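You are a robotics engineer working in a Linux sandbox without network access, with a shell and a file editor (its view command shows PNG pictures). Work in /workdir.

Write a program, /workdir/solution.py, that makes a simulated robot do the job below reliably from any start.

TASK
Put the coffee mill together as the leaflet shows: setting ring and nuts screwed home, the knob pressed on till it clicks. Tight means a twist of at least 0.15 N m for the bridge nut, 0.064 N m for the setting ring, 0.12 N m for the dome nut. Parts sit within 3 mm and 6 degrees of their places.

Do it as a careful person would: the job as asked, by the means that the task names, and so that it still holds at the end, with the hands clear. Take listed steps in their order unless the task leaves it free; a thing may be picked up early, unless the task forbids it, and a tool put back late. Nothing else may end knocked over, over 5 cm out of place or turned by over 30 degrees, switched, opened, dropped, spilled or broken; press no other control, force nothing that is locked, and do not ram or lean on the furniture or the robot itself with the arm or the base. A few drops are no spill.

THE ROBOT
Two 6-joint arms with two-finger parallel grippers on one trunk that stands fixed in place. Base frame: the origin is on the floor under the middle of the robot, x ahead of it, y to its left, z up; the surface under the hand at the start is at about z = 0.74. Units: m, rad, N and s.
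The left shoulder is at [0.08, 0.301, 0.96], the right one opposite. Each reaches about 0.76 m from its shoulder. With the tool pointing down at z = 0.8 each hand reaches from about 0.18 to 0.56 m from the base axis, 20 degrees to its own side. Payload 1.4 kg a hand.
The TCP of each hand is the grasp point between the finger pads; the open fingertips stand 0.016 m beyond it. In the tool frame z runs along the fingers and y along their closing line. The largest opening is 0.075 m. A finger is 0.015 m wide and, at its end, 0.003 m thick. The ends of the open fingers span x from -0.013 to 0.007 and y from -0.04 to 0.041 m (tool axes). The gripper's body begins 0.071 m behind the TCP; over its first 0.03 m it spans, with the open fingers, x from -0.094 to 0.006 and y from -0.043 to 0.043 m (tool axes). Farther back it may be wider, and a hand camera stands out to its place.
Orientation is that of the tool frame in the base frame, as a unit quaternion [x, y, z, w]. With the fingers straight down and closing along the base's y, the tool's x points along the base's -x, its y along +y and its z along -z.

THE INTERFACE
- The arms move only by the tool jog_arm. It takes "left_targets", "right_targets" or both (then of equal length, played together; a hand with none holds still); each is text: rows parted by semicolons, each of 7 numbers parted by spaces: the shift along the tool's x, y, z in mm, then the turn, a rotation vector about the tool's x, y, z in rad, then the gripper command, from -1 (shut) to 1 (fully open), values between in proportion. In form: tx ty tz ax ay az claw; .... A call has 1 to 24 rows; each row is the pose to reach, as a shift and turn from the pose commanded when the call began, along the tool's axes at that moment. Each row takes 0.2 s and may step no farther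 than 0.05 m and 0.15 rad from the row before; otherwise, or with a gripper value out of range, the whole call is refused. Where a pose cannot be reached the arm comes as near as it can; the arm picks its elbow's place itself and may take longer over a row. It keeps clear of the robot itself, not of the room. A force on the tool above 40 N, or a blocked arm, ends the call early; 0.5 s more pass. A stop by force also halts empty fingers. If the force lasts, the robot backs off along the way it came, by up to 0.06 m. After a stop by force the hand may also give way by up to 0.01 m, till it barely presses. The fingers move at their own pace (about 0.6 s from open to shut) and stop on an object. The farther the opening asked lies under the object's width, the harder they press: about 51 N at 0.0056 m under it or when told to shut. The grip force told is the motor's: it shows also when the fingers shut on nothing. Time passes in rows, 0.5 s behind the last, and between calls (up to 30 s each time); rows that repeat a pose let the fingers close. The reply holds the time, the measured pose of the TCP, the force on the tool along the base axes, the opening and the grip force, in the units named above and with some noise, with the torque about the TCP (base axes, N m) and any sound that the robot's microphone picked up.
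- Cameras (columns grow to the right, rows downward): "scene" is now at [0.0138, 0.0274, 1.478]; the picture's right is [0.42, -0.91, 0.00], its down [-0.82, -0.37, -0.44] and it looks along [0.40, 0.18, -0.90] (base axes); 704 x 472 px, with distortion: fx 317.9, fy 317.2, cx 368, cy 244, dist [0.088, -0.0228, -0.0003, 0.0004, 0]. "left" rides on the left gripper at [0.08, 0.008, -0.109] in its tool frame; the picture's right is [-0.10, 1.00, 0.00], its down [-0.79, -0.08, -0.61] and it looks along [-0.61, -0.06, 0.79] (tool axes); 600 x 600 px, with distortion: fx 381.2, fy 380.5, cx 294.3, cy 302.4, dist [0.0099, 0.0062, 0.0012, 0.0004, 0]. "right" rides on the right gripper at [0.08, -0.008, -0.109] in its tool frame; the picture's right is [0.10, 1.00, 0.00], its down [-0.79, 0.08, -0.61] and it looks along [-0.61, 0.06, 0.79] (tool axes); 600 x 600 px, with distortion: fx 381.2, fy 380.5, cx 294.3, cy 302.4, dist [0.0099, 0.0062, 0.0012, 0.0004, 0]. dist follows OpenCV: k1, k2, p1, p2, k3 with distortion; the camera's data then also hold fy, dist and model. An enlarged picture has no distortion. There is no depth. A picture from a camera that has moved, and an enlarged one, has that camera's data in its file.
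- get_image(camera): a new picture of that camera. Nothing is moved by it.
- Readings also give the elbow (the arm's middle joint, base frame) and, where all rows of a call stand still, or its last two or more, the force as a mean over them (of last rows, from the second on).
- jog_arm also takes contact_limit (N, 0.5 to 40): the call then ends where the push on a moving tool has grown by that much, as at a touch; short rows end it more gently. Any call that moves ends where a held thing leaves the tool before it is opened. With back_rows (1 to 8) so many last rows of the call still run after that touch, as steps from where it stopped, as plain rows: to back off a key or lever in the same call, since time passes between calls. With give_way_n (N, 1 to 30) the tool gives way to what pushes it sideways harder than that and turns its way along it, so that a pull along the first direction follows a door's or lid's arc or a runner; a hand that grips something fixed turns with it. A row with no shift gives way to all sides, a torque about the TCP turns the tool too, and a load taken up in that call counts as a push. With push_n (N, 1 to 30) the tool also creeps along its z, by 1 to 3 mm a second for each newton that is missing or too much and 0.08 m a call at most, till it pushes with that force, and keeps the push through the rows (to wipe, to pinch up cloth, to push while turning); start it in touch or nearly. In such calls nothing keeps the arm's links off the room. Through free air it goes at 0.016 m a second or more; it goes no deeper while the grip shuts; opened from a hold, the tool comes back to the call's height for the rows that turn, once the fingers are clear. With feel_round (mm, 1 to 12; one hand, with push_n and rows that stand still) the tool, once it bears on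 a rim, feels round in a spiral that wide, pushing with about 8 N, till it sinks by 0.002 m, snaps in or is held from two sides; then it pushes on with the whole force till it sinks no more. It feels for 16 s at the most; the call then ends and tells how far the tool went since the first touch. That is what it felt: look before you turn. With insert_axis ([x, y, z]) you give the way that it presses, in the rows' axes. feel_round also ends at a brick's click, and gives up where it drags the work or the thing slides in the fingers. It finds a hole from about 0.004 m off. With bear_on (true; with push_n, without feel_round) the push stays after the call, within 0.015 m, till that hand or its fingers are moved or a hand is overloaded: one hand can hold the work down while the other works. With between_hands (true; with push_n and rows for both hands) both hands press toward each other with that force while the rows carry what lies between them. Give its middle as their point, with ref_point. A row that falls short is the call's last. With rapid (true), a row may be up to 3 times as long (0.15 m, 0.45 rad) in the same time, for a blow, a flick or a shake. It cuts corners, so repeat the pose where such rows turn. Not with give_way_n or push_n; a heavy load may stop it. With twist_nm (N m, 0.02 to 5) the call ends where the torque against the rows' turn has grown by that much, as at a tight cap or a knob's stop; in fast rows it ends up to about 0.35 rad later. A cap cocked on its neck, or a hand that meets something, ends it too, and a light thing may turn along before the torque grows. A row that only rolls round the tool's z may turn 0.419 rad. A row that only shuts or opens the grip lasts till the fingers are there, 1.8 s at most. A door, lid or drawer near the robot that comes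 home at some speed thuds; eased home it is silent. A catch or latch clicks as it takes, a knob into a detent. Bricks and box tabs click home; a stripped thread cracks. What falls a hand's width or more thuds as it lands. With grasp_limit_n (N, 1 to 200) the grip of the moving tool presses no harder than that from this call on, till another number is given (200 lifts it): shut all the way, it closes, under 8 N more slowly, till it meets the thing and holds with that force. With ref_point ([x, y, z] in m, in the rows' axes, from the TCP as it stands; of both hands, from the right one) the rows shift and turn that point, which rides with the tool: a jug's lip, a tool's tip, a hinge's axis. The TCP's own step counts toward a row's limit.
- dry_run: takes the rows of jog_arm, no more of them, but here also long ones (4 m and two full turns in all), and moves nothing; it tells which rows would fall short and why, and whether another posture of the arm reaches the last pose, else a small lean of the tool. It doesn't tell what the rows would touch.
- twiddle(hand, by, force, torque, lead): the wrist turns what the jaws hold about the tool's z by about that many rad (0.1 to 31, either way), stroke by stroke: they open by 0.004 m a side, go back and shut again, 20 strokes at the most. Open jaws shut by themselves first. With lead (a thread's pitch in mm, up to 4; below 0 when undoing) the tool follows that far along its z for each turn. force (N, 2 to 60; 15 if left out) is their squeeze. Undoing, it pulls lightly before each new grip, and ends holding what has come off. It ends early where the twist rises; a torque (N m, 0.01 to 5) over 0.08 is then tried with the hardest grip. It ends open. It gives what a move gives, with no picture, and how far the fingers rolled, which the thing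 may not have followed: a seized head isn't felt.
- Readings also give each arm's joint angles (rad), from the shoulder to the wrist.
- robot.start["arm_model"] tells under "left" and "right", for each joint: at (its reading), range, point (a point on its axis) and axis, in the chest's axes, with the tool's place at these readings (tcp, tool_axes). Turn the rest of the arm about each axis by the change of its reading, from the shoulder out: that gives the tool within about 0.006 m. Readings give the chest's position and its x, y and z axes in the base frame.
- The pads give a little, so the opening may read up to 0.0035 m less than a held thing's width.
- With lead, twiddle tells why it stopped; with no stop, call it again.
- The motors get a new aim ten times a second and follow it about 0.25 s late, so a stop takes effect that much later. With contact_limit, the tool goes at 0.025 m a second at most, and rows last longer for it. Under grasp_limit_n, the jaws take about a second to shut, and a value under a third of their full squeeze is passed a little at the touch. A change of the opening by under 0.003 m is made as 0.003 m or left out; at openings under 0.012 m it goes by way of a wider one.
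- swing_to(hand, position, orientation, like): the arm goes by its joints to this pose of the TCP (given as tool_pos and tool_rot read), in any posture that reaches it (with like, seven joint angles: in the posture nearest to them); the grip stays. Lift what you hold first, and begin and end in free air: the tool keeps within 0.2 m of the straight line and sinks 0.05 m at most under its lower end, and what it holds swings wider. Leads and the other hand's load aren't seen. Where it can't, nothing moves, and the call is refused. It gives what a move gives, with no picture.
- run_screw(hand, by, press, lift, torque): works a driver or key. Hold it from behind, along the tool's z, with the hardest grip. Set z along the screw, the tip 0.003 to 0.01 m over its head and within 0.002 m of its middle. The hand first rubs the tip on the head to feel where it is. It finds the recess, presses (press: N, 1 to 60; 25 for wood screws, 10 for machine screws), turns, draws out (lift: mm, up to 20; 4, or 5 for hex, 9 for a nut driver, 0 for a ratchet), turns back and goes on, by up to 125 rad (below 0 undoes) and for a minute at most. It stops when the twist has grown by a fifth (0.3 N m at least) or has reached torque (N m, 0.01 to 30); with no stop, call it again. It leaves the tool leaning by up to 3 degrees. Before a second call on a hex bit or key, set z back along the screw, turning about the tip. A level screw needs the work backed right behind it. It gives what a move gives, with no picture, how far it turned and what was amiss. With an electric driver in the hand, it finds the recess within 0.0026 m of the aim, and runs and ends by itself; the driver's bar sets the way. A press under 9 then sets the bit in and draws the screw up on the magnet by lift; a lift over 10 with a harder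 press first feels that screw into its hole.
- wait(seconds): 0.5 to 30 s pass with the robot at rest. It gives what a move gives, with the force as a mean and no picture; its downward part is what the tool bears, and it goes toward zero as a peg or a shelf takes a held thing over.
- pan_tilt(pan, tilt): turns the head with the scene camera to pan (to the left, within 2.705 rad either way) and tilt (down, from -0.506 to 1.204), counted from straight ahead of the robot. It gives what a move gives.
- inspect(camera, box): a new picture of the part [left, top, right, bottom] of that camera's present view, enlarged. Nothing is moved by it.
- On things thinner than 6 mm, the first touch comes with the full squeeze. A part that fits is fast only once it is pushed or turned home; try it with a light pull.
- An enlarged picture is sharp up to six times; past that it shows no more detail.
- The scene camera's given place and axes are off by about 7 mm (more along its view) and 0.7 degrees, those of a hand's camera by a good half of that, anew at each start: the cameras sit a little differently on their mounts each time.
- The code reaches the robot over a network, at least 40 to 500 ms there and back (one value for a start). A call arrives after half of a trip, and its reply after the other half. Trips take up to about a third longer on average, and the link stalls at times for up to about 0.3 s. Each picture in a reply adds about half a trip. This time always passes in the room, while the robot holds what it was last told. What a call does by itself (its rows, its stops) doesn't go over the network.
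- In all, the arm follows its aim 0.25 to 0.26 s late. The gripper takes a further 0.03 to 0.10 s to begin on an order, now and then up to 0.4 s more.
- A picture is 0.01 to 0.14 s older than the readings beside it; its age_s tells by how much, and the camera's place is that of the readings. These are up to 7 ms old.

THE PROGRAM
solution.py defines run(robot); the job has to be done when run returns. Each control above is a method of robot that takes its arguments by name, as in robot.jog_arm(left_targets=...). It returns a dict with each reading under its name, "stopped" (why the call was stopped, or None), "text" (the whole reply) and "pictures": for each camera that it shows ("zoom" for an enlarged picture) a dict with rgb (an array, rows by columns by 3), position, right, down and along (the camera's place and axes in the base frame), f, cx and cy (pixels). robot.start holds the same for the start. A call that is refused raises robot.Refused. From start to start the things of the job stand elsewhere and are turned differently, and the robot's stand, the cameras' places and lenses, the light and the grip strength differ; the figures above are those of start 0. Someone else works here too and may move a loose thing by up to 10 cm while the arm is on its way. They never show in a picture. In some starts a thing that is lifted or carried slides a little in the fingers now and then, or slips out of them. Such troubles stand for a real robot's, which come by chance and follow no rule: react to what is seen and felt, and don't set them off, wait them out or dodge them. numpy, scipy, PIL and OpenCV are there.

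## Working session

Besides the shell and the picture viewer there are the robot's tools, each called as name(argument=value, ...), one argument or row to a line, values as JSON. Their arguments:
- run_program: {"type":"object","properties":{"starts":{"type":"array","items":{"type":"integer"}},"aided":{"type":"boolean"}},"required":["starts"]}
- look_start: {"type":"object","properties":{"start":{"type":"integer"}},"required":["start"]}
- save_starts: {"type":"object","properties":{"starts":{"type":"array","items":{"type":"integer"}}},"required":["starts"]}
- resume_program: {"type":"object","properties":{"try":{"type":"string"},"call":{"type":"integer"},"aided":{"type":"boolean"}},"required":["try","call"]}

Start 0 reads:
t: 0.0
left_tool_pos: [0.3359, 0.311, 0.9917]
left_tool_rot: [0.003, 1.0, 0.004, 0.005]
left_force: [-0.3, 0.8, -0.6]
left_ft_torque: [0.04, -0.02, 0.01]
left_width: 0.0749
left_grasp_force: 0.0
left_joint angles: [-0.03, 0.173, 0.0, 1.59, 1.368, 1.58, -0.035]
left_elbow: [0.1251, 0.302, 1.2201]
right_tool_pos: [0.2714, -0.0153, 0.9921]
right_tool_rot: [-0.003, 1.0, 0.004, -0.003]
right_force: [-0.6, 0.1, -0.3]
right_ft_torque: [0.0, 0.01, 0.0]
right_width: 0.0749
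right_grasp_force: 0.1
right_joint angles: [0.836, 0.438, 0.0, 1.239, 1.461, 1.562, 0.831]
right_elbow: [0.1489, -0.2021, 1.1991]
chest position: [-0.0001, 0.0003, 0.9598]
chest axes: [[1.0, 0.0, 0.0], [0.0, 1.0, 0.0], [0.0, 0.0, 1.0]]
head pan, tilt: [0.431, 1.114]
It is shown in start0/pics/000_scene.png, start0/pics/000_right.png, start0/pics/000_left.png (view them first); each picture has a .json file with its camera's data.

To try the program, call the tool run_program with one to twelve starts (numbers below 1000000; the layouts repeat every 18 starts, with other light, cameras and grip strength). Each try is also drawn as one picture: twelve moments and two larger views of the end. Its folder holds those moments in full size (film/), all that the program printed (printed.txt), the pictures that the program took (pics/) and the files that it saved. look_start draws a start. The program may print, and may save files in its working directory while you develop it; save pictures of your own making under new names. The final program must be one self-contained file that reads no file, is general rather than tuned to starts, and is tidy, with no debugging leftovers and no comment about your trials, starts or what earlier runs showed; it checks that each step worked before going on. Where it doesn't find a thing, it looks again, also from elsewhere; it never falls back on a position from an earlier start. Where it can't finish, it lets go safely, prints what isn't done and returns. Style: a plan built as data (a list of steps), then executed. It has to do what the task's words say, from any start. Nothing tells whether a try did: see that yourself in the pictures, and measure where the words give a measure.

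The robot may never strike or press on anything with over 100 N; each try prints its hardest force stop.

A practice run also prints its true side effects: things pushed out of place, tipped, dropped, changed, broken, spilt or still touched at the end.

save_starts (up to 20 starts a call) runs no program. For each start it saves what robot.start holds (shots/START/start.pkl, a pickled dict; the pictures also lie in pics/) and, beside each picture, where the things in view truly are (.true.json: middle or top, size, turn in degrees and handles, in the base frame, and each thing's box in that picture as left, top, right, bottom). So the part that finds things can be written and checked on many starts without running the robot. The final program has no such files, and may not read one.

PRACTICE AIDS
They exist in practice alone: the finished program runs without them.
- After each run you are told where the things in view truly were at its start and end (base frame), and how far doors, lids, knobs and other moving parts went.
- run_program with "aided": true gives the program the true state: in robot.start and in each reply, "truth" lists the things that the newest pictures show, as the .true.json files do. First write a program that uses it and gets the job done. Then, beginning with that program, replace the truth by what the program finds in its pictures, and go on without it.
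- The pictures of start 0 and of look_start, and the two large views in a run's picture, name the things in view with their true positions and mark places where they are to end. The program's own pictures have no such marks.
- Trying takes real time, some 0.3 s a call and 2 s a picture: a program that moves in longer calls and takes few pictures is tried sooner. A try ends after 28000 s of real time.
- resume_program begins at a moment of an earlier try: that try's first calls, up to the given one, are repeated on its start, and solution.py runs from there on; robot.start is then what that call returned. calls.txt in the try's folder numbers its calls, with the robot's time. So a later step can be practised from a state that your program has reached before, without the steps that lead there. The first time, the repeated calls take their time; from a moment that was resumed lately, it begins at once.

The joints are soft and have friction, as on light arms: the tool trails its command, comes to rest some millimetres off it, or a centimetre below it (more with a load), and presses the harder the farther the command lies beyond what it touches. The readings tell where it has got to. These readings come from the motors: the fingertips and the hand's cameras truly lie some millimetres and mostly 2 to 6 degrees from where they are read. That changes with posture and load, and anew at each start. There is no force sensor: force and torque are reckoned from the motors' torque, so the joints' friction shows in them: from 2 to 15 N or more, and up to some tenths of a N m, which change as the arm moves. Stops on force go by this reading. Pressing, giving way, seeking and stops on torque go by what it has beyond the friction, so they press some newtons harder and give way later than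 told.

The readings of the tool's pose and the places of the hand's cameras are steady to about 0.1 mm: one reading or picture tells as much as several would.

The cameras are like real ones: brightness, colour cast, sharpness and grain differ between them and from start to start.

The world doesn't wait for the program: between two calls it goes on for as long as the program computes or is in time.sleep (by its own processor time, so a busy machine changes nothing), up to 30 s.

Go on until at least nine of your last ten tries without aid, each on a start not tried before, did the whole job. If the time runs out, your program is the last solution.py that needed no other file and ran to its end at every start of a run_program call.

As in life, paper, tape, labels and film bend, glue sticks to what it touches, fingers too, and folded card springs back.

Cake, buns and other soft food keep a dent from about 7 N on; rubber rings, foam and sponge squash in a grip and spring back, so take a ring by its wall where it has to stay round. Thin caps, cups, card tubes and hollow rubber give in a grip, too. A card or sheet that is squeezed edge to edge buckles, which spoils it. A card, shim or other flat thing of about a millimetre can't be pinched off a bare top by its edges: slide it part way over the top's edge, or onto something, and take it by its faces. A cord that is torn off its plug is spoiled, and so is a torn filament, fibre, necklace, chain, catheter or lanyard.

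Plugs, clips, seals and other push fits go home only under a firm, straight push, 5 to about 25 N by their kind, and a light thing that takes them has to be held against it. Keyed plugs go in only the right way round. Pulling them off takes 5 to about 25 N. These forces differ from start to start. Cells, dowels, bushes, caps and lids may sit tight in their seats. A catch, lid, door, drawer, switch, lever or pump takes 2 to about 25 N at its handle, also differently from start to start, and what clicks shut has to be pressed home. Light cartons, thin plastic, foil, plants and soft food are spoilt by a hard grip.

```bash
cd /workdir; ls -laR . | head -50; cat start0/pics/*.json; nproc; free -g; python3 -c "import numpy, scipy, cv2, PIL; print(numpy.__version__, scipy.__version__, cv2.__version__, PIL.__version__)"; python3 --version; pip list 2>/dev/null
```

```text
.:
total 16
drwxr-xr-x  4 agent agent 4096 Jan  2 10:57 .
drwxr-xr-x 22 root  root  4096 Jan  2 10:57 ..
drwxr-xr-x  2 agent agent 4096 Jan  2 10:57 pics
drwxr-xr-x  3 agent agent 4096 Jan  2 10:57 start0

./pics:
total 8
drwxr-xr-x 2 agent agent 4096 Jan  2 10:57 .
drwxr-xr-x 4 agent agent 4096 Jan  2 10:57 ..

./start0:
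total 12
drwxr-xr-x 3 agent agent 4096 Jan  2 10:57 .
drwxr-xr-x 4 agent agent 4096 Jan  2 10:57 ..
drwxr-xr-x 2 agent agent 4096 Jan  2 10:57 pics

./start0/pics:
total 1404
drwxr-xr-x 2 agent agent   4096 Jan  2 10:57 .
drwxr-xr-x 3 agent agent   4096 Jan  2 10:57 ..
-rw-r--r-- 1 agent agent    273 Jan  1  1970 000_left.json
-rw-r--r-- 1 agent agent 510109 Jan  1  1970 000_left.png
-rw-r--r-- 1 agent agent    274 Jan  1  1970 000_right.json
-rw-r--r-- 1 agent agent 424302 Jan  1  1970 000_right.png
-rw-r--r-- 1 agent agent    275 Jan  1  1970 000_scene.json
-rw-r--r-- 1 agent agent 476354 Jan  1  1970 000_scene.png
{"position": [0.255, 0.3185, 1.1003], "right": [0.1039, 0.9945, 0.0107], "down": [0.7804, -0.0882, 0.6189], "along": [0.6165, -0.056, -0.7854], "f": 381.2, "cx": 294.3, "cy": 302.4, "fy": 380.5, "dist": [0.0099, 0.0062, 0.0012, 0.0004, 0], "model": "radial", "age_s": 0.07}{"position": [0.1909, -0.0239, 1.101], "right": [-0.1012, 0.9949, 0.0082], "down": [0.7902, 0.0754, 0.6082], "along": [0.6044, 0.068, -0.7937], "f": 381.2, "cx": 294.3, "cy": 302.4, "fy": 380.5, "dist": [0.0099, 0.0062, 0.0012, 0.0004, 0], "model": "radial", "age_s": 0.074}{"position": [0.0138, 0.0274, 1.478], "right": [0.4172, -0.9088, 0.0], "down": [-0.8154, -0.3743, -0.4417], "along": [0.4014, 0.1843, -0.8972], "f": 317.9, "cx": 368.0, "cy": 244.0, "fy": 317.2, "dist": [0.088, -0.0228, -0.0003, 0.0004, 0], "model": "radial", "age_s": 0.082}2
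               total        used        free      shared  buff/cache   available
Mem:               3           0           3           0           0           3
Swap:              0           0           0
2.3.5 1.16.1 4.12.0 12.3.0
Python 3.13.15
```

View /workdir/start0/pics/000_scene.png

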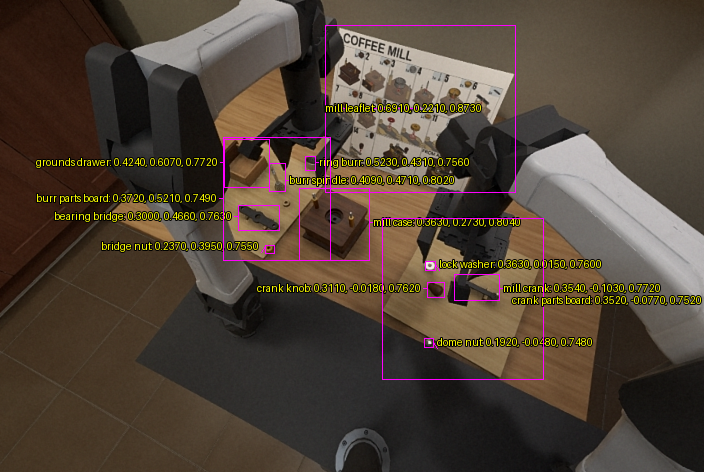

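View /workdir/start0/pics/000_right.png

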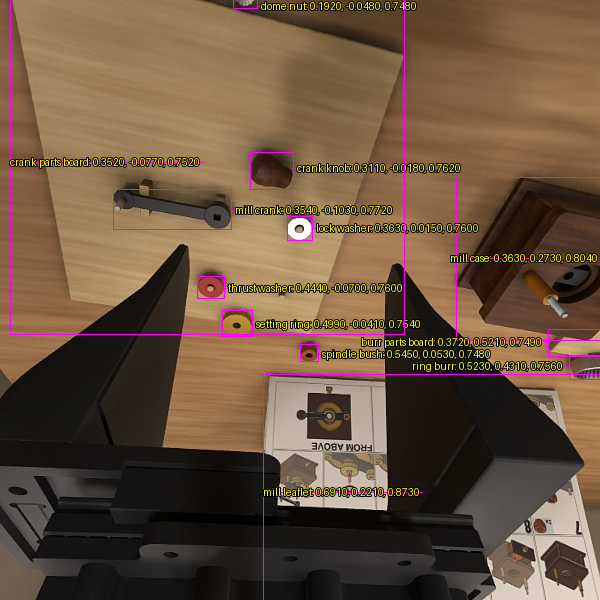

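View /workdir/start0/pics/000_left.png

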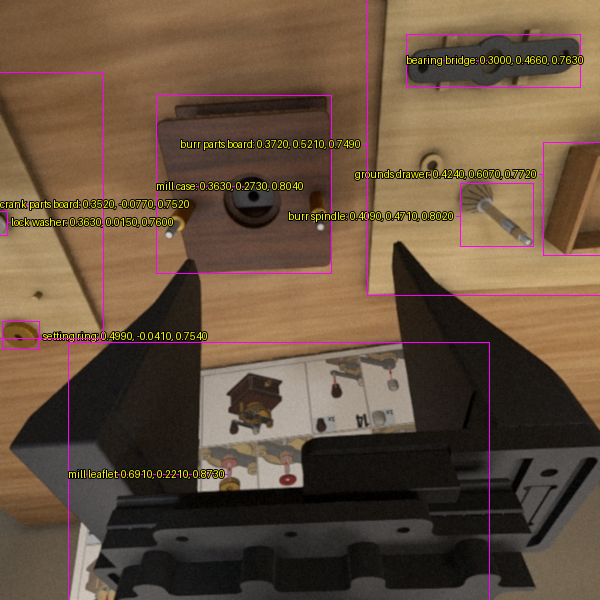

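save_starts(
  starts=[0,1,2,3,4,5,6,7,8,9,10,11,12,13,14,15,16,17],
)

```text
shots/0: start.pkl, pics/000_scene.true.json, pics/000_right.true.json, pics/000_left.true.json
shots/1: start.pkl, pics/000_scene.true.json, pics/000_right.true.json, pics/000_left.true.json
shots/2: start.pkl, pics/000_scene.true.json, pics/000_right.true.json, pics/000_left.true.json
shots/3: start.pkl, pics/000_scene.true.json, pics/000_right.true.json, pics/000_left.true.json
shots/4: start.pkl, pics/000_scene.true.json, pics/000_right.true.json, pics/000_left.true.json
shots/5: start.pkl, pics/000_scene.true.json, pics/000_right.true.json, pics/000_left.true.json
shots/6: start.pkl, pics/000_scene.true.json, pics/000_right.true.json, pics/000_left.true.json
shots/7: start.pkl, pics/000_scene.true.json, pics/000_right.true.json, pics/000_left.true.json
shots/8: start.pkl, pics/000_scene.true.json, pics/000_right.true.json, pics/000_left.true.json
shots/9: start.pkl, pics/000_scene.true.json, pics/000_right.true.json, pics/000_left.true.json
shots/10: start.pkl, pics/000_scene.true.json, pics/000_right.true.json, pics/000_left.true.json
shots/11: start.pkl, pics/000_scene.true.json, pics/000_right.true.json, pics/000_left.true.json
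shots/12: start.pkl, pics/000_scene.true.json, pics/000_right.true.json, pics/000_left.true.json
shots/13: start.pkl, pics/000_scene.true.json, pics/000_right.true.json, pics/000_left.true.json
shots/14: start.pkl, pics/000_scene.true.json, pics/000_right.true.json, pics/000_left.true.json
shots/15: start.pkl, pics/000_scene.true.json, pics/000_right.true.json, pics/000_left.true.json
shots/16: start.pkl, pics/000_scene.true.json, pics/000_right.true.json, pics/000_left.true.json
shots/17: start.pkl, pics/000_scene.true.json, pics/000_right.true.json, pics/000_left.true.json
```

look_start(
  start=1,
)

```text
t: 0.0
left_tool_pos: [0.2033, 0.5198, 0.9932]
left_tool_rot: [-0.003, 1.0, 0.012, 0.003]
left_force: [-0.7, -0.2, 1.1]
left_ft_torque: [-0.05, 0.01, 0.0]
left_width: 0.075
left_grasp_force: 0.1
left_joint angles: [-0.859, 0.045, 0.0, 1.726, 1.347, 1.581, -0.853]
left_elbow: [0.0811, 0.324, 1.2239]
right_tool_pos: [0.302, -0.3923, 0.99]
right_tool_rot: [0.003, 1.0, -0.003, -0.005]
right_force: [-0.1, 0.6, -0.1]
right_ft_torque: [0.0, 0.01, -0.08]
right_width: 0.075
right_grasp_force: 0.1
right_joint angles: [-0.307, 0.115, 0.0, 1.667, 1.367, 1.581, -0.302]
right_elbow: [0.1081, -0.315, 1.2219]
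chest position: [0.0001, -0.0002, 0.9599]
chest axes: [[1.0, 0.0004, 0.0], [-0.0004, 1.0, 0.0], [0.0, 0.0, 1.0]]
head pan, tilt: [0.653, 1.021]
pictures: runs/002_start1/pics/000_scene.png, runs/002_start1/pics/000_right.png, runs/002_start1/pics/000_left.png
```

```bash
cd /workdir; cat shots/0/pics/000_scene.true.json; echo; cat shots/0/pics/000_right.true.json; echo; cat shots/0/pics/000_left.true.json; echo; python3 -c "
import pickle
d=pickle.load(open('shots/0/start.pkl','rb'))
for k,v in d.items():
    if k=='pictures':
        for c,p in v.items(): print(c,{a:(b if a!='rgb' else b.shape) for a,b in p.items()})
    else: print(k,repr(v))
"
```

```text
{"time_s": 0.0, "things": [{"name": "mill case", "centre": [0.363, 0.273, 0.804], "size": [0.128, 0.128, 0.128], "yaw": 85.0, "tilt": 0, "foot_top_z": [0.74, 0.868], "box": [299, 188, 369, 260]}, {"name": "grounds drawer", "centre": [0.424, 0.607, 0.772], "size": [0.1, 0.123, 0.044], "yaw": 177.0, "tilt": 0, "foot_top_z": [0.75, 0.794], "box": [224, 139, 269, 187]}, {"name": "ring burr", "centre": [0.523, 0.431, 0.756], "size": [0.044, 0.044, 0.018], "yaw": 78.0, "tilt": 21, "foot_top_z": [0.739, 0.773], "box": [305, 156, 315, 170]}, {"name": "burr spindle", "centre": [0.409, 0.471, 0.802], "size": [0.027, 0.027, 0.104], "yaw": 88.0, "tilt": 0, "foot_top_z": [0.75, 0.854], "box": [269, 163, 285, 191]}, {"name": "bearing bridge", "centre": [0.3, 0.466, 0.763], "size": [0.124, 0.032, 0.008], "yaw": -96.0, "tilt": 0, "foot_top_z": [0.759, 0.767], "box": [238, 205, 279, 230]}, {"name": "spindle bush", "centre": [0.545, 0.053, 0.748], "size": [0.022, 0.022, 0.015], "yaw": 114.0, "tilt": 0, "foot_top_z": [0.74, 0.755]}, {"name": "thrust washer", "centre": [0.444, -0.07, 0.76], "size": [0.028, 0.028, 0.002], "yaw": -95.0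, "tilt": 0, "foot_top_z": [0.759, 0.761]}, {"name": "lock washer", "centre": [0.363, 0.015, 0.76], "size": [0.024, 0.024, 0.002], "yaw": -95.0, "tilt": 0, "foot_top_z": [0.759, 0.761], "box": [425, 261, 435, 270]}, {"name": "mill crank", "centre": [0.354, -0.103, 0.772], "size": [0.103, 0.024, 0.027], "yaw": -95.0, "tilt": 0, "foot_top_z": [0.759, 0.786], "box": [454, 274, 499, 300]}, {"name": "bridge nut", "centre": [0.237, 0.395, 0.755], "size": [0.02, 0.02, 0.011], "yaw": 159.0, "tilt": 0, "foot_top_z": [0.75, 0.761], "box": [265, 245, 274, 253]}, {"name": "setting ring", "centre": [0.499, -0.041, 0.754], "size": [0.036, 0.036, 0.009], "yaw": -84.0, "tilt": 0, "foot_top_z": [0.75, 0.759]}, {"name": "dome nut", "centre": [0.192, -0.048, 0.748], "size": [0.018, 0.018, 0.016], "yaw": -31.0, "tilt": 0, "foot_top_z": [0.74, 0.756], "box": [424, 338, 433, 347]}, {"name": "crank knob", "centre": [0.311, -0.018, 0.762], "size": [0.028, 0.028, 0.035], "yaw": 139.0, "tilt": 76, "foot_top_z": [0.739, 0.786], "box": [427, 282, 444, 297]}, {"name": "crank parts board", "centre": [0.352, -0.077, 0.752], "size": [0.28, 0.3, 0.024], "yaw": -95.0, "tilt": 0, "foot_top_z": [0.74, 0.764], "box": [382, 218, 543, 379]}, {"name": "burr parts board", "centre": [0.372, 0.521, 0.749], "size": [0.28, 0.3, 0.019], "yaw": -96.0, "tilt": 0, "foot_top_z": [0.74, 0.759], "box": [223, 137, 330, 260]}, {"name": "mill leaflet", "centre": [0.691, 0.221, 0.873], "size": [0.42, 0.193, 0.265], "yaw": -88.0, "tilt": 0, "foot_top_z": [0.74, 1.005], "box": [325, 25, 515, 192]}]}
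{"time_s": 0.0, "things": [{"name": "mill case", "centre": [0.363, 0.273, 0.804], "size": [0.128, 0.128, 0.128], "yaw": 85.0, "tilt": 0, "foot_top_z": [0.74, 0.868], "box": [456, 177, 601, 340]}, {"name": "grounds drawer", "centre": [0.424, 0.607, 0.772], "size": [0.1, 0.123, 0.044], "yaw": 177.0, "tilt": 0, "foot_top_z": [0.75, 0.794]}, {"name": "ring burr", "centre": [0.523, 0.431, 0.756], "size": [0.044, 0.044, 0.018], "yaw": 78.0, "tilt": 21, "foot_top_z": [0.739, 0.773], "box": [569, 355, 601, 379]}, {"name": "burr spindle", "centre": [0.409, 0.471, 0.802], "size": [0.027, 0.027, 0.104], "yaw": 88.0, "tilt": 0, "foot_top_z": [0.75, 0.854]}, {"name": "bearing bridge", "centre": [0.3, 0.466, 0.763], "size": [0.124, 0.032, 0.008], "yaw": -96.0, "tilt": 0, "foot_top_z": [0.759, 0.767]}, {"name": "spindle bush", "centre": [0.545, 0.053, 0.748], "size": [0.022, 0.022, 0.015], "yaw": 114.0, "tilt": 0, "foot_top_z": [0.74, 0.755], "box": [300, 344, 318, 361]}, {"name": "thrust washer", "centre": [0.444, -0.07, 0.76], "size": [0.028, 0.028, 0.002], "yaw": -95.0, "tilt": 0, "foot_top_z": [0.759, 0.761], "box": [197, 276, 224, 298]}, {"name": "lock washer", "centre": [0.363, 0.015, 0.76], "size": [0.024, 0.024, 0.002], "yaw": -95.0, "tilt": 0, "foot_top_z": [0.759, 0.761], "box": [287, 216, 312, 240]}, {"name": "mill crank", "centre": [0.354, -0.103, 0.772], "size": [0.103, 0.024, 0.027], "yaw": -95.0, "tilt": 0, "foot_top_z": [0.759, 0.786], "box": [113, 189, 231, 229]}, {"name": "bridge nut", "centre": [0.237, 0.395, 0.755], "size": [0.02, 0.02, 0.011], "yaw": 159.0, "tilt": 0, "foot_top_z": [0.75, 0.761]}, {"name": "setting ring", "centre": [0.499, -0.041, 0.754], "size": [0.036, 0.036, 0.009], "yaw": -84.0, "tilt": 0, "foot_top_z": [0.75, 0.759], "box": [222, 310, 252, 336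]}, {"name": "dome nut", "centre": [0.192, -0.048, 0.748], "size": [0.018, 0.018, 0.016], "yaw": -31.0, "tilt": 0, "foot_top_z": [0.74, 0.756], "box": [233, -2, 257, 8]}, {"name": "crank knob", "centre": [0.311, -0.018, 0.762], "size": [0.028, 0.028, 0.035], "yaw": 139.0, "tilt": 76, "foot_top_z": [0.739, 0.786], "box": [250, 152, 293, 189]}, {"name": "crank parts board", "centre": [0.352, -0.077, 0.752], "size": [0.28, 0.3, 0.024], "yaw": -95.0, "tilt": 0, "foot_top_z": [0.74, 0.764], "box": [10, -5, 404, 334]}, {"name": "burr parts board", "centre": [0.372, 0.521, 0.749], "size": [0.28, 0.3, 0.019], "yaw": -96.0, "tilt": 0, "foot_top_z": [0.74, 0.759], "box": [548, 329, 601, 356]}, {"name": "mill leaflet", "centre": [0.691, 0.221, 0.873], "size": [0.42, 0.193, 0.265], "yaw": -88.0, "tilt": 0, "foot_top_z": [0.74, 1.005], "box": [263, 374, 606, 613]}]}
{"time_s": 0.0, "things": [{"name": "mill case", "centre": [0.363, 0.273, 0.804], "size": [0.128, 0.128, 0.128], "yaw": 85.0, "tilt": 0, "foot_top_z": [0.74, 0.868], "box": [156, 95, 331, 273]}, {"name": "grounds drawer", "centre": [0.424, 0.607, 0.772], "size": [0.1, 0.123, 0.044], "yaw": 177.0, "tilt": 0, "foot_top_z": [0.75, 0.794], "box": [543, 142, 601, 255]}, {"name": "ring burr", "centre": [0.523, 0.431, 0.756], "size": [0.044, 0.044, 0.018], "yaw": 78.0, "tilt": 21, "foot_top_z": [0.739, 0.773]}, {"name": "burr spindle", "centre": [0.409, 0.471, 0.802], "size": [0.027, 0.027, 0.104], "yaw": 88.0, "tilt": 0, "foot_top_z": [0.75, 0.854], "box": [460, 183, 533, 246]}, {"name": "bearing bridge", "centre": [0.3, 0.466, 0.763], "size": [0.124, 0.032, 0.008], "yaw": -96.0, "tilt": 0, "foot_top_z": [0.759, 0.767], "box": [406, 34, 580, 87]}, {"name": "spindle bush", "centre": [0.545, 0.053, 0.748], "size": [0.022, 0.022,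 0.015], "yaw": 114.0, "tilt": 0, "foot_top_z": [0.74, 0.755]}, {"name": "thrust washer", "centre": [0.444, -0.07, 0.76], "size": [0.028, 0.028, 0.002], "yaw": -95.0, "tilt": 0, "foot_top_z": [0.759, 0.761]}, {"name": "lock washer", "centre": [0.363, 0.015, 0.76], "size": [0.024, 0.024, 0.002], "yaw": -95.0, "tilt": 0, "foot_top_z": [0.759, 0.761], "box": [-12, 211, 7, 235]}, {"name": "mill crank", "centre": [0.354, -0.103, 0.772], "size": [0.103, 0.024, 0.027], "yaw": -95.0, "tilt": 0, "foot_top_z": [0.759, 0.786]}, {"name": "bridge nut", "centre": [0.237, 0.395, 0.755], "size": [0.02, 0.02, 0.011], "yaw": 159.0, "tilt": 0, "foot_top_z": [0.75, 0.761]}, {"name": "setting ring", "centre": [0.499, -0.041, 0.754], "size": [0.036, 0.036, 0.009], "yaw": -84.0, "tilt": 0, "foot_top_z": [0.75, 0.759], "box": [2, 321, 39, 349]}, {"name": "dome nut", "centre": [0.192, -0.048, 0.748], "size": [0.018, 0.018, 0.016], "yaw": -31.0, "tilt": 0, "foot_top_z": [0.74, 0.756]}, {"name": "crank knob", "centre": [0.311, -0.018, 0.762], "size": [0.028, 0.028, 0.035], "yaw": 139.0, "tilt": 76, "foot_top_z": [0.739, 0.786]}, {"name": "crank parts board", "centre": [0.352, -0.077, 0.752], "size": [0.28, 0.3, 0.024], "yaw": -95.0, "tilt": 0, "foot_top_z": [0.74, 0.764], "box": [-13, 72, 103, 338]}, {"name": "burr parts board", "centre": [0.372, 0.521, 0.749], "size": [0.28, 0.3, 0.019], "yaw": -96.0, "tilt": 0, "foot_top_z": [0.74, 0.759], "box": [367, -6, 604, 295]}, {"name": "mill leaflet", "centre": [0.691, 0.221, 0.873], "size": [0.42, 0.193, 0.265], "yaw": -88.0, "tilt": 0, "foot_top_z": [0.74, 1.005], "box": [68, 342, 489, 611]}]}
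stopped None
text 't: 0.0\nleft_tool_pos: [0.3359, 0.311, 0.9917]\nleft_tool_rot: [0.003, 1.0, 0.004, 0.005]\nleft_force: [-0.3, 0.8, -0.6]\nleft_ft_torque: [0.04, -0.02, 0.01]\nleft_width: 0.0749\nleft_grasp_force: 0.0\nleft_joint angles: [-0.03, 0.173, 0.0, 1.59, 1.368, 1.58, -0.035]\nleft_elbow: [0.1251, 0.302, 1.2201]\nright_tool_pos: [0.2714, -0.0153, 0.9921]\nright_tool_rot: [-0.003, 1.0, 0.004, -0.003]\nright_force: [-0.6, 0.1, -0.3]\nright_ft_torque: [0.0, 0.01, 0.0]\nright_width: 0.0749\nright_grasp_force: 0.1\nright_joint angles: [0.836, 0.438, 0.0, 1.239, 1.461, 1.562, 0.831]\nright_elbow: [0.1489, -0.2021, 1.1991]\nchest position: [-0.0001, 0.0003, 0.9598]\nchest axes: [[1.0, 0.0, 0.0], [0.0, 1.0, 0.0], [0.0, 0.0, 1.0]]\nhead pan, tilt: [0.431, 1.114]'
t 0.0
left_tool_pos [0.3359, 0.311, 0.9917]
left_tool_rot [0.003, 1.0, 0.004, 0.005]
left_force [-0.3, 0.8, -0.6]
left_ft_torque [0.04, -0.02, 0.01]
left_width 0.0749
left_grasp_force 0.0
left_joint angles [-0.03, 0.173, 0.0, 1.59, 1.368, 1.58, -0.035]
left_elbow [0.1251, 0.302, 1.2201]
right_tool_pos [0.2714, -0.0153, 0.9921]
right_tool_rot [-0.003, 1.0, 0.004, -0.003]
right_force [-0.6, 0.1, -0.3]
right_ft_torque [0.0, 0.01, 0.0]
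right_width 0.0749
right_grasp_force 0.1
right_joint angles [0.836, 0.438, 0.0, 1.239, 1.461, 1.562, 0.831]
right_elbow [0.1489, -0.2021, 1.1991]
chest position [-0.0001, 0.0003, 0.9598]
chest axes [[1.0, 0.0, 0.0], [0.0, 1.0, 0.0], [0.0, 0.0, 1.0]]
head pan, tilt [0.431, 1.114]
scene {'position': array([0.0138, 0.0274, 1.478 ]), 'right': array([ 0.4172, -0.9088,  0.    ]), 'down': array([-0.8154, -0.3743, -0.4417]), 'along': array([ 0.4014,  0.1843, -0.8972]), 'f': 317.9, 'cx': 368.0, 'cy': 244.0, 'fy': 317.2, 'dist': array([ 0.088 , -0.0228, -0.0003,  0.0004,  0.    ]), 'model': 'radial', 'age_s': 0.082, 'rgb': (472, 704, 3)}
right {'position': array([ 0.1909, -0.0239,  1.101 ]), 'right': array([-0.1012,  0.9949,  0.0082]), 'down': array([0.7902, 0.0754, 0.6082]), 'along': array([ 0.6044,  0.068 , -0.7937]), 'f': 381.2, 'cx': 294.3, 'cy': 302.4, 'fy': 380.5, 'dist': array([0.0099, 0.0062, 0.0012, 0.0004, 0.    ]), 'model': 'radial', 'age_s': 0.074, 'rgb': (600, 600, 3)}
left {'position': array([0.255 , 0.3185, 1.1003]), 'right': array([0.1039, 0.9945, 0.0107]), 'down': array([ 0.7804, -0.0882,  0.6189]), 'along': array([ 0.6165, -0.056 , -0.7854]), 'f': 381.2, 'cx': 294.3, 'cy': 302.4, 'fy': 380.5, 'dist': array([0.0099, 0.0062, 0.0012, 0.0004, 0.    ]), 'model': 'radial', 'age_s': 0.07, 'rgb': (600, 600, 3)}
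arm_model {'left': {'at': [-0.0288, 0.17296, 0.0, 1.5893, 1.36869, 1.57987, -0.03438], 'range': [[-2.58309, 3.01942], [-1.53589, 2.05949], [0.0, 0.0], [0.03491, 3.05433], [-1.53589, 1.53589], [0.03491, 3.10669], [-2.05949, 2.05949]], 'point': [[0.06, 0.3, -0.0409], [0.08, 0.3006, 0.0], [0.08, 0.3006, 0.0], [0.1254, 0.3019, 0.2601], [0.3772, 0.3091, 0.2724], [0.4175, 0.3103, 0.1988], [0.3784, 0.3095, 0.1631]], 'axis': [[0.0, 0.0, -1.0], [-0.0288, 0.9996, 0.0], [0.0, 0.0, 0.0], [-0.0288, 0.9996, 0.0], [-0.0288, 0.9996, 0.0], [0.9995, 0.0288, 0.0107], [-0.0105, -0.0094, 0.9999]], 'slides': [False, False, False, False, False, False, False], 'tcp': [0.3358, 0.311, 0.0316], 'tool_axes': [[-0.9999, 0.0055, -0.0104], [0.0054, 0.9999, 0.0095], [0.0105, 0.0094, -0.9999]]}, 'right': {'at': [0.83619, 0.43895, 0.0, 1.23971, 1.46032, 1.56224, 0.83078], 'range': [[-2.58309, 3.01942], [-1.53589, 2.05949], [0.0, 0.0], [0.03491, 3.05433], [-1.53589, 1.53589], [0.03491, 3.10669], [-2.05949, 2.05949]], 'point': [[0.06, -0.3, -0.0409], [0.0734, -0.2851, 0.0], [0.0734, -0.2851, 0.0], [0.1486, -0.2019, 0.239], [0.3162, -0.0164, 0.2722], [0.3428, 0.0131, 0.1984], [0.3162, -0.0159, 0.1629]], 'axis': [[0.0, 0.0, 1.0], [-0.7421, 0.6703, 0.0], [0.0, 0.0, 0.0], [-0.7421, 0.6703, 0.0], [-0.7421, 0.6703, 0.0], [-0.6703, -0.7421, -0.0027], [-0.0046, 0.0077, -1.0]], 'slides': [False, False, False, False, False, False, False], 'tcp': [0.2716, -0.0152, 0.0322], 'tool_axes': [[-1.0, -0.0053, 0.0045], [-0.0053, 1.0, 0.0078], [-0.0046, 0.0077, -1.0]]}}
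```

View /workdir/runs/002_start1/pics/000_scene.png

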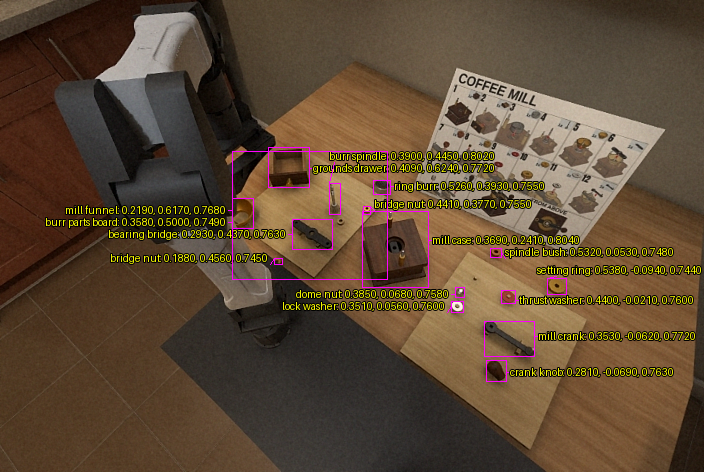

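```bash
cd /workdir; cat > solution.py <<'EOF'
import numpy as np
from PIL import Image
def run(robot):
    r = robot.pan_tilt(pan=0.28, tilt=0.72)
    print(r['text'])
    r = robot.get_image(camera='scene')
    print(r['text'])
    p = r['pictures']['scene']
    def proj(X):
        d = np.array(X) - p['position']
        return np.array([p['cx'] + p['f']*d@p['right']/(d@p['along']), p['cy'] + p['f']*d@p['down']/(d@p['along'])])
    for t in r['truth']['things'] if isinstance(r['truth'], dict) else r['truth']:
        print(t)
        if t['name']=='mill leaflet': b = t['box']
    l,t_,r_,b_ = b
    r = robot.inspect(camera='scene', box=[l,t_,r_,b_])
    print(r['text'])
    print({k:(v if k!='rgb' else v.shape) for k,v in r['pictures']['zoom'].items()})
    w=(r_-l); h=b_-t_
    for j in range(2):
        for i in range(3):
            box=[int(l+i*w/3-6), int(t_+j*h/2-6), int(l+(i+1)*w/3+6), int(t_+(j+1)*h/2+6)]
            r = robot.inspect(camera='scene', box=box)
            print(box, r['pictures']['zoom']['rgb'].shape, r['t'])
EOF
```

```text
(no output)
```

run_program(
  starts=[1],
  aided=true,
)

```text
start 1: the program crashed; ended at 2 s after 2 calls; force stops 0; side effects: none; picture: runs/003_start1/film.png
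truly, at the start (base frame, m): mill case middle [0.369, 0.241, 0.804], turned -130.0 degrees; grounds drawer middle [0.409, 0.624, 0.772], turned -45.0 degrees; ring burr middle [0.526, 0.393, 0.755], turned 30.0 degrees; burr spindle middle [0.39, 0.445, 0.802], turned -79.0 degrees; mill funnel middle [0.219, 0.617, 0.768], turned -80.0 degrees; bearing bridge middle [0.293, 0.437, 0.763], turned -89.0 degrees; spindle bush middle [0.532, 0.053, 0.748], turned 38.0 degrees; thrust washer middle [0.44, -0.021, 0.76], turned -89.0 degrees; lock washer middle [0.351, 0.056, 0.76], turned -89.0 degrees; mill crank middle [0.353, -0.062, 0.772], turned -89.0 degrees; bridge nut middle [0.441, 0.377, 0.755], turned 120.0 degrees; bridge nut middle [0.188, 0.456, 0.745], turned -69.0 degrees; setting ring middle [0.538, -0.094, 0.744], turned 95.0 degrees; dome nut middle [0.385, 0.068, 0.758], turned -173.0 degrees; crank knob middle [0.281, -0.069, 0.763], turned -107.0 degrees; burr parts board middle [0.358, 0.5, 0.749], turned -89.0 degrees
truly, at the end (base frame, m): mill case middle [0.369, 0.241, 0.804], turned -130.0 degrees; grounds drawer middle [0.409, 0.624, 0.772], turned -45.0 degrees; ring burr middle [0.526, 0.393, 0.755], turned 30.0 degrees; burr spindle middle [0.39, 0.445, 0.802], turned -79.0 degrees; mill funnel middle [0.219, 0.617, 0.768], turned -80.0 degrees; bearing bridge middle [0.293, 0.437, 0.763], turned -89.0 degrees; spindle bush middle [0.532, 0.053, 0.748], turned 38.0 degrees; thrust washer middle [0.44, -0.021, 0.76], turned -89.0 degrees; lock washer middle [0.351, 0.056, 0.76], turned -89.0 degrees; mill crank middle [0.353, -0.062, 0.772], turned -89.0 degrees; bridge nut middle [0.441, 0.377, 0.755], turned 120.0 degrees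; bridge nut middle [0.188, 0.456, 0.745], turned -69.0 degrees; setting ring middle [0.538, -0.094, 0.744], turned 95.0 degrees; dome nut middle [0.385, 0.068, 0.758], turned -173.0 degrees; crank knob middle [0.281, -0.069, 0.763], turned -107.0 degrees; burr parts board middle [0.358, 0.5, 0.749], turned -89.0 degrees
.772], 'size': [0.1, 0.123, 0.044], 'yaw': -45.0, 'tilt': 0, 'foot_top_z': [0.75, 0.794]}
{'name': 'ring burr', 'centre': [0.526, 0.393, 0.755], 'size': [0.044, 0.044, 0.018], 'yaw': 30.0, 'tilt': 17, 'foot_top_z': [0.738, 0.772]}
{'name': 'burr spindle', 'centre': [0.39, 0.445, 0.802], 'size': [0.027, 0.027, 0.104], 'yaw': -79.0, 'tilt': 0, 'foot_top_z': [0.75, 0.854]}
{'name': 'mill funnel', 'centre': [0.219, 0.617, 0.768], 'size': [0.084, 0.084, 0.036], 'yaw': -80.0, 'tilt': 0, 'foot_top_z': [0.75, 0.786]}
{'name': 'bearing bridge', 'centre': [0.293, 0.437, 0.763], 'size': [0.124, 0.032, 0.008], 'yaw': -89.0, 'tilt': 0, 'foot_top_z': [0.759, 0.767]}
{'name': 'spindle bush', 'centre': [0.532, 0.053, 0.748], 'size': [0.022, 0.022, 0.015], 'yaw': 38.0, 'tilt': 0, 'foot_top_z': [0.74, 0.755]}
{'name': 'thrust washer', 'centre': [0.44, -0.021, 0.76], 'size': [0.028, 0.028, 0.002], 'yaw': -89.0, 'tilt': 0, 'foot_top_z': [0.759, 0.761]}
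{'name': 'lock washer', 'centre': [0.351, 0.056, 0.76], 'size': [0.024, 0.024, 0.002], 'yaw': -89.0, 'tilt': 0, 'foot_top_z': [0.759, 0.761]}
{'name': 'mill crank', 'centre': [0.353, -0.062, 0.772], 'size': [0.103, 0.024, 0.027], 'yaw': -89.0, 'tilt': 0, 'foot_top_z': [0.759, 0.786]}
{'name': 'bridge nut', 'centre': [0.441, 0.377, 0.755], 'size': [0.02, 0.02, 0.011], 'yaw': 120.0, 'tilt': 0, 'foot_top_z': [0.75, 0.761]}
{'name': 'bridge nut', 'centre': [0.188, 0.456, 0.745], 'size': [0.02, 0.02, 0.011], 'yaw': -69.0, 'tilt': 0, 'foot_top_z': [0.74, 0.751]}
{'name': 'setting ring', 'centre': [0.538, -0.094, 0.744], 'size': [0.036, 0.036, 0.009], 'yaw': 95.0, 'tilt': 0, 'foot_top_z': [0.74, 0.749]}
{'name': 'dome nut', 'centre': [0.385, 0.068, 0.758], 'size': [0.018, 0.018, 0.016], 'yaw': -173.0, 'tilt': 0, 'foot_top_z': [0.75, 0.766]}
{'name': 'crank knob', 'centre': [0.281, -0.069, 0.763], 'size': [0.028, 0.028, 0.035], 'yaw': -107.0, 'tilt': 76, 'foot_top_z': [0.745, 0.781]}
{'name': 'burr parts board', 'centre': [0.358, 0.5, 0.749], 'size': [0.28, 0.3, 0.019], 'yaw': -89.0, 'tilt': 0, 'foot_top_z': [0.74, 0.759]}
Traceback (most recent call last):
  File "solution.py", line 15, in run
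    l,t_,r_,b_ = b
                 ^
UnboundLocalError: cannot access local variable 'b' where it is not associated with a value
```

```bash
cd /workdir; ls -R runs/003_start1; cat runs/003_start1/printed.txt | head -50; cat runs/003_start1/calls.txt
```

```text
runs/003_start1:
calls.txt
film
film.png
pics
printed.txt
solution.py

runs/003_start1/film:
00_0s.png
01_0s.png
02_0s.png
03_2s.png
04_2s.png
05_2s.png
06_2s.png
07_2s.png
08_2s.png
09_2s.png
10_2s.png
11_2s.png

runs/003_start1/pics:
000_left.json
000_left.png
000_right.json
000_right.png
000_scene.json
000_scene.png
002_scene.json
002_scene.png
t: 1.4
left_tool_pos: [0.2035, 0.5197, 0.9932]
left_tool_rot: [-0.003, 1.0, 0.012, 0.003]
left_force: [0.0, -0.3, 0.7]
left_ft_torque: [-0.01, 0.0, -0.01]
left_width: 0.075
left_grasp_force: 0.1
left_joint angles: [-0.857, 0.045, 0.0, 1.726, 1.347, 1.583, -0.853]
left_elbow: [0.0811, 0.324, 1.2239]
right_tool_pos: [0.3018, -0.3923, 0.99]
right_tool_rot: [0.003, 1.0, -0.003, -0.005]
right_force: [0.8, -0.6, 0.0]
right_ft_torque: [-0.02, 0.0, 0.0]
right_width: 0.075
right_grasp_force: 0.0
right_joint angles: [-0.307, 0.115, 0.0, 1.667, 1.367, 1.581, -0.302]
right_elbow: [0.1081, -0.315, 1.2219]
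chest position: [0.0001, -0.0002, 0.9599]
chest axes: [[1.0, 0.0, 0.0], [0.0, 1.0, 0.0], [0.0, 0.0, 1.0]]
head pan, tilt: [0.279, 0.721]
taken
{'name': 'mill case', 'centre': [0.369, 0.241, 0.804], 'size': [0.128, 0.128, 0.128], 'yaw': -130.0, 'tilt': 0, 'foot_top_z': [0.74, 0.868]}
{'name': 'grounds drawer', 'centre': [0.409, 0.624, 0.772], 'size': [0.1, 0.123, 0.044], 'yaw': -45.0, 'tilt': 0, 'foot_top_z': [0.75, 0.794]}
{'name': 'ring burr', 'centre': [0.526, 0.393, 0.755], 'size': [0.044, 0.044, 0.018], 'yaw': 30.0, 'tilt': 17, 'foot_top_z': [0.738, 0.772]}
{'name': 'burr spindle', 'centre': [0.39, 0.445, 0.802], 'size': [0.027, 0.027, 0.104], 'yaw': -79.0, 'tilt': 0, 'foot_top_z': [0.75, 0.854]}
{'name': 'mill funnel', 'centre': [0.219, 0.617, 0.768], 'size': [0.084, 0.084, 0.036], 'yaw': -80.0, 'tilt': 0, 'foot_top_z': [0.75, 0.786]}
{'name': 'bearing bridge', 'centre': [0.293, 0.437, 0.763], 'size': [0.124, 0.032, 0.008], 'yaw': -89.0, 'tilt': 0, 'foot_top_z': [0.759, 0.767]}
{'name': 'spindle bush', 'centre': [0.532, 0.053, 0.748], 'size': [0.022, 0.022, 0.015], 'yaw': 38.0, 'tilt': 0, 'foot_top_z': [0.74, 0.755]}
{'name': 'thrust washer', 'centre': [0.44, -0.021, 0.76], 'size': [0.028, 0.028, 0.002], 'yaw': -89.0, 'tilt': 0, 'foot_top_z': [0.759, 0.761]}
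{'name': 'lock washer', 'centre': [0.351, 0.056, 0.76], 'size': [0.024, 0.024, 0.002], 'yaw': -89.0, 'tilt': 0, 'foot_top_z': [0.759, 0.761]}
{'name': 'mill crank', 'centre': [0.353, -0.062, 0.772], 'size': [0.103, 0.024, 0.027], 'yaw': -89.0, 'tilt': 0, 'foot_top_z': [0.759, 0.786]}
{'name': 'bridge nut', 'centre': [0.441, 0.377, 0.755], 'size': [0.02, 0.02, 0.011], 'yaw': 120.0, 'tilt': 0, 'foot_top_z': [0.75, 0.761]}
{'name': 'bridge nut', 'centre': [0.188, 0.456, 0.745], 'size': [0.02, 0.02, 0.011], 'yaw': -69.0, 'tilt': 0, 'foot_top_z': [0.74, 0.751]}
{'name': 'setting ring', 'centre': [0.538, -0.094, 0.744], 'size': [0.036, 0.036, 0.009], 'yaw': 95.0, 'tilt': 0, 'foot_top_z': [0.74, 0.749]}
{'name': 'dome nut', 'centre': [0.385, 0.068, 0.758], 'size': [0.018, 0.018, 0.016], 'yaw': -173.0, 'tilt': 0, 'foot_top_z': [0.75, 0.766]}
{'name': 'crank knob', 'centre': [0.281, -0.069, 0.763], 'size': [0.028, 0.028, 0.035], 'yaw': -107.0, 'tilt': 76, 'foot_top_z': [0.745, 0.781]}
{'name': 'burr parts board', 'centre': [0.358, 0.5, 0.749], 'size': [0.28, 0.3, 0.019], 'yaw': -89.0, 'tilt': 0, 'foot_top_z': [0.74, 0.759]}
Traceback (most recent call last):
  File "solution.py", line 15, in run
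    l,t_,r_,b_ = b
                 ^
UnboundLocalError: cannot access local variable 'b' where it is not associated with a value
1 1.4 s pan_tilt
2 1.5 s get_image
```

View /workdir/runs/003_start1/film.png

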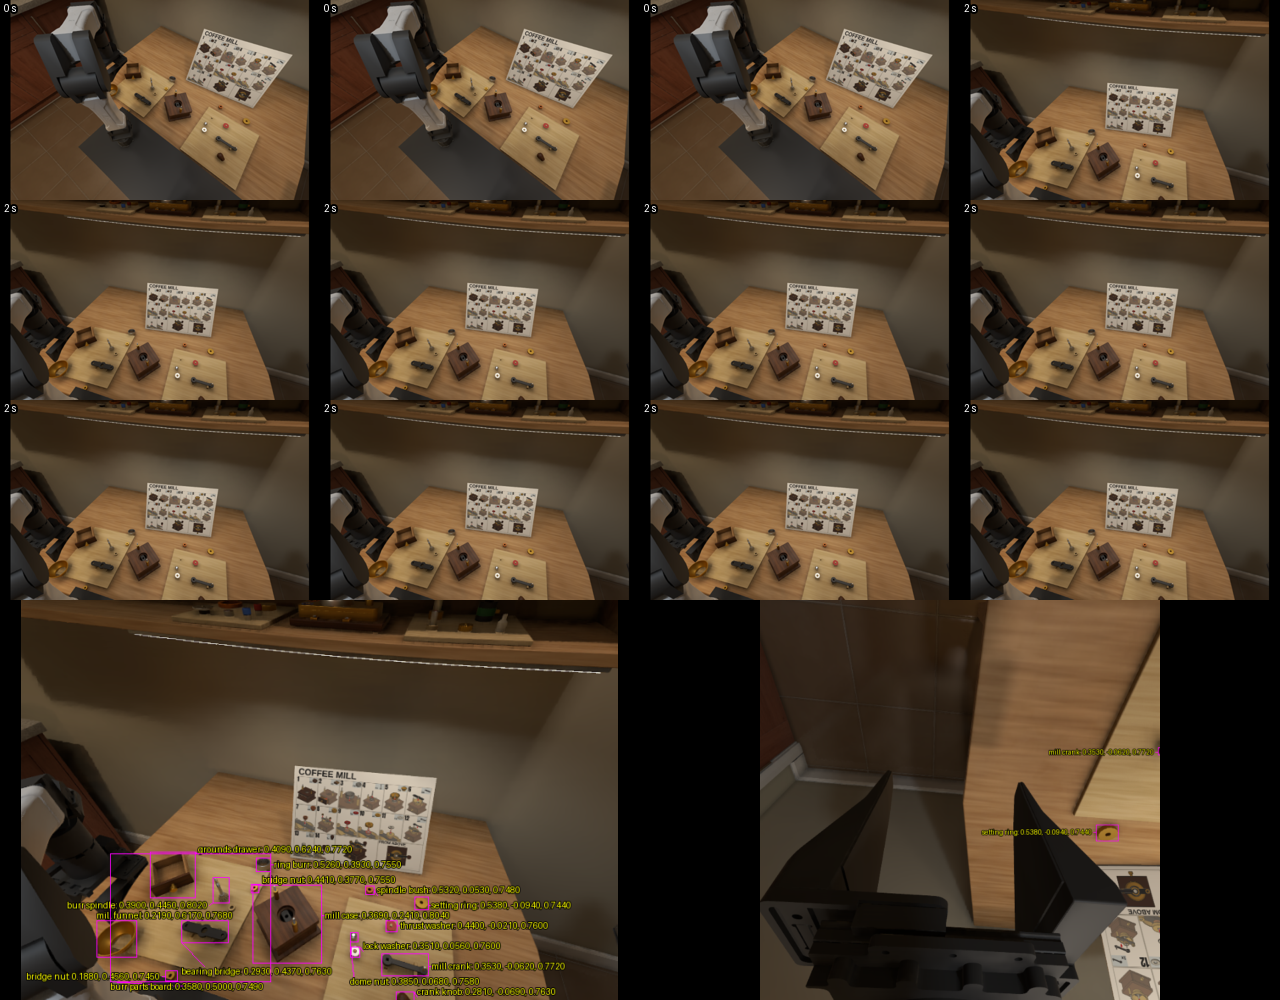

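```bash
cd /workdir; cat > solution.py <<'EOF'
import numpy as np
from PIL import Image
def run(robot):
    r = robot.pan_tilt(pan=0.28, tilt=0.72)
    l,t_,r_,b_ = 316,190,496,328
    r = robot.inspect(camera='scene', box=[l,t_,r_,b_])
    print(r['text'])
    print({k:(v if k!='rgb' else v.shape) for k,v in r['pictures']['zoom'].items()})
    w=(r_-l); h=b_-t_
    for j in range(2):
        for i in range(2):
            box=[int(l+i*w/2-6), int(t_+j*h/2-6), int(l+(i+1)*w/2+6), int(t_+(j+1)*h/2+6)]
            r = robot.inspect(camera='scene', box=box)
            print(box, r['pictures']['zoom']['rgb'].shape, r.keys())
    for box in ([270,320,370,420],[170,290,290,390],[80,340,200,440],[370,320,490,420],[370,380,490,470]):
            r = robot.inspect(camera='scene', box=box)
            print(box, {k:(v if k!='rgb' else v.shape) for k,v in r['pictures']['zoom'].items()})
EOF
```

```text
(no output)
```

run_program(
  starts=[1],
)

```text
start 1: the program ran to its end; ended at 4 s after 11 calls; force stops 0; side effects: none; picture: runs/004_start1/film.png
truly, at the start (base frame, m): mill case middle [0.369, 0.241, 0.804], turned -130.0 degrees; grounds drawer middle [0.409, 0.624, 0.772], turned -45.0 degrees; ring burr middle [0.526, 0.393, 0.755], turned 30.0 degrees; burr spindle middle [0.39, 0.445, 0.802], turned -79.0 degrees; mill funnel middle [0.219, 0.617, 0.768], turned -80.0 degrees; bearing bridge middle [0.293, 0.437, 0.763], turned -89.0 degrees; spindle bush middle [0.532, 0.053, 0.748], turned 38.0 degrees; thrust washer middle [0.44, -0.021, 0.76], turned -89.0 degrees; lock washer middle [0.351, 0.056, 0.76], turned -89.0 degrees; mill crank middle [0.353, -0.062, 0.772], turned -89.0 degrees; bridge nut middle [0.441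, 0.377, 0.755], turned 120.0 degrees; bridge nut middle [0.188, 0.456, 0.745], turned -69.0 degrees; setting ring middle [0.538, -0.094, 0.744], turned 95.0 degrees; dome nut middle [0.385, 0.068, 0.758], turned -173.0 degrees; crank knob middle [0.281, -0.069, 0.763], turned -107.0 degrees; burr parts board middle [0.358, 0.5, 0.749], turned -89.0 degrees
truly, at the end (base frame, m): mill case middle [0.369, 0.241, 0.804], turned -130.0 degrees; grounds drawer middle [0.409, 0.624, 0.772], turned -45.0 degrees; ring burr middle [0.526, 0.393, 0.755], turned 30.0 degrees; burr spindle middle [0.39, 0.445, 0.802], turned -79.0 degrees; mill funnel middle [0.219, 0.617, 0.768], turned -80.0 degrees; bearing bridge middle [0.293, 0.437, 0.763], turned -89.0 degrees; spindle bush middle [0.532, 0.053, 0.748], turned 38.0 degrees; thrust washer middle [0.44, -0.021, 0.76], turned -89.0 degrees; lock washer middle [0.351, 0.056, 0.76], turned -89.0 degrees; mill crank middle [0.353, -0.062, 0.772], turned -89.0 degrees; bridge nut middle [0.441, 0.377, 0.755], turned 120.0 degrees; bridge nut middle [0.188, 0.456, 0.745], turned -69.0 degrees; setting ring middle [0.538, -0.094, 0.744], turned 95.0 degrees; dome nut middle [0.385, 0.068, 0.758], turned -173.0 degrees; crank knob middle [0.281, -0.069, 0.763], turned -107.0 degrees; burr parts board middle [0.358, 0.5, 0.749], turned -89.0 degrees
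3.44 times; it has an f, cx and cy of its own
{'position': array([0.0407, 0.0248, 1.509 ]), 'right': array([ 0.2751, -0.9614,  0.    ]), 'down': array([-0.6343, -0.1815, -0.7515]), 'along': array([ 0.7225,  0.2067, -0.6598]), 'f': 1175.4, 'cx': 223.7, 'cy': 185.5, 'age_s': 0.105, 'rgb': (474, 704, 3)}
[310, 184, 412, 265] (474, 704, 3) dict_keys(['stopped', 'text', '5.85 times; it has an f, cx and cy of its own', 'pictures'])
[400, 184, 502, 265] (474, 704, 3) dict_keys(['stopped', 'text', '5.85 times; it has an f, cx and cy of its own', 'pictures'])
[310, 253, 412, 334] (474, 704, 3) dict_keys(['stopped', 'text', '5.87 times; it has an f, cx and cy of its own', 'pictures'])
[400, 253, 502, 334] (474, 704, 3) dict_keys(['stopped', 'text', '5.87 times; it has an f, cx and cy of its own', 'pictures'])
[270, 320, 370, 420] {'position': array([0.0407, 0.0248, 1.509 ]), 'right': array([ 0.275 , -0.9614,  0.    ]), 'down': array([-0.6343, -0.1815, -0.7515]), 'along': array([ 0.7225,  0.2067, -0.6597]), 'f': 1659.6, 'cx': 582.7, 'cy': -366.6, 'age_s': 0.114, 'rgb': (474, 704, 3)}
[170, 290, 290, 390] {'position': array([0.0407, 0.0248, 1.509 ]), 'right': array([ 0.275 , -0.9614,  0.    ]), 'down': array([-0.6343, -0.1815, -0.7515]), 'along': array([ 0.7225,  0.2067, -0.6597]), 'f': 1638.1, 'cx': 998.5, 'cy': -215.8, 'age_s': 0.101, 'rgb': (474, 704, 3)}
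[80, 340, 200, 440] {'position': array([0.0407, 0.0248, 1.509 ]), 'right': array([ 0.275 , -0.9614,  0.    ]), 'down': array([-0.6343, -0.1815, -0.7515]), 'along': array([ 0.7225,  0.2067, -0.6597]), 'f': 1661.0, 'cx': 1412.3, 'cy': -446.0, 'age_s': 0.085, 'rgb': (474, 704, 3)}
[370, 320, 490, 420] {'position': array([0.0407, 0.0248, 1.509 ]), 'right': array([ 0.275 , -0.9614,  0.    ]), 'down': array([-0.6343, -0.1815, -0.7515]), 'along': array([ 0.7225,  0.2067, -0.6597]), 'f': 1654.2, 'cx': 56.1, 'cy': -363.9, 'age_s': 0.092, 'rgb': (474, 704, 3)}
[370, 380, 490, 470] {'position': array([0.0407, 0.0248, 1.509 ]), 'right': array([ 0.275 , -0.9614,  0.    ]), 'down': array([-0.6343, -0.1815, -0.7515]), 'along': array([ 0.7225,  0.2067, -0.6597]), 'f': 1877.3, 'cx': 18.6, 'cy': -733.2, 'age_s': 0.089, 'rgb': (474, 704, 3)}
```

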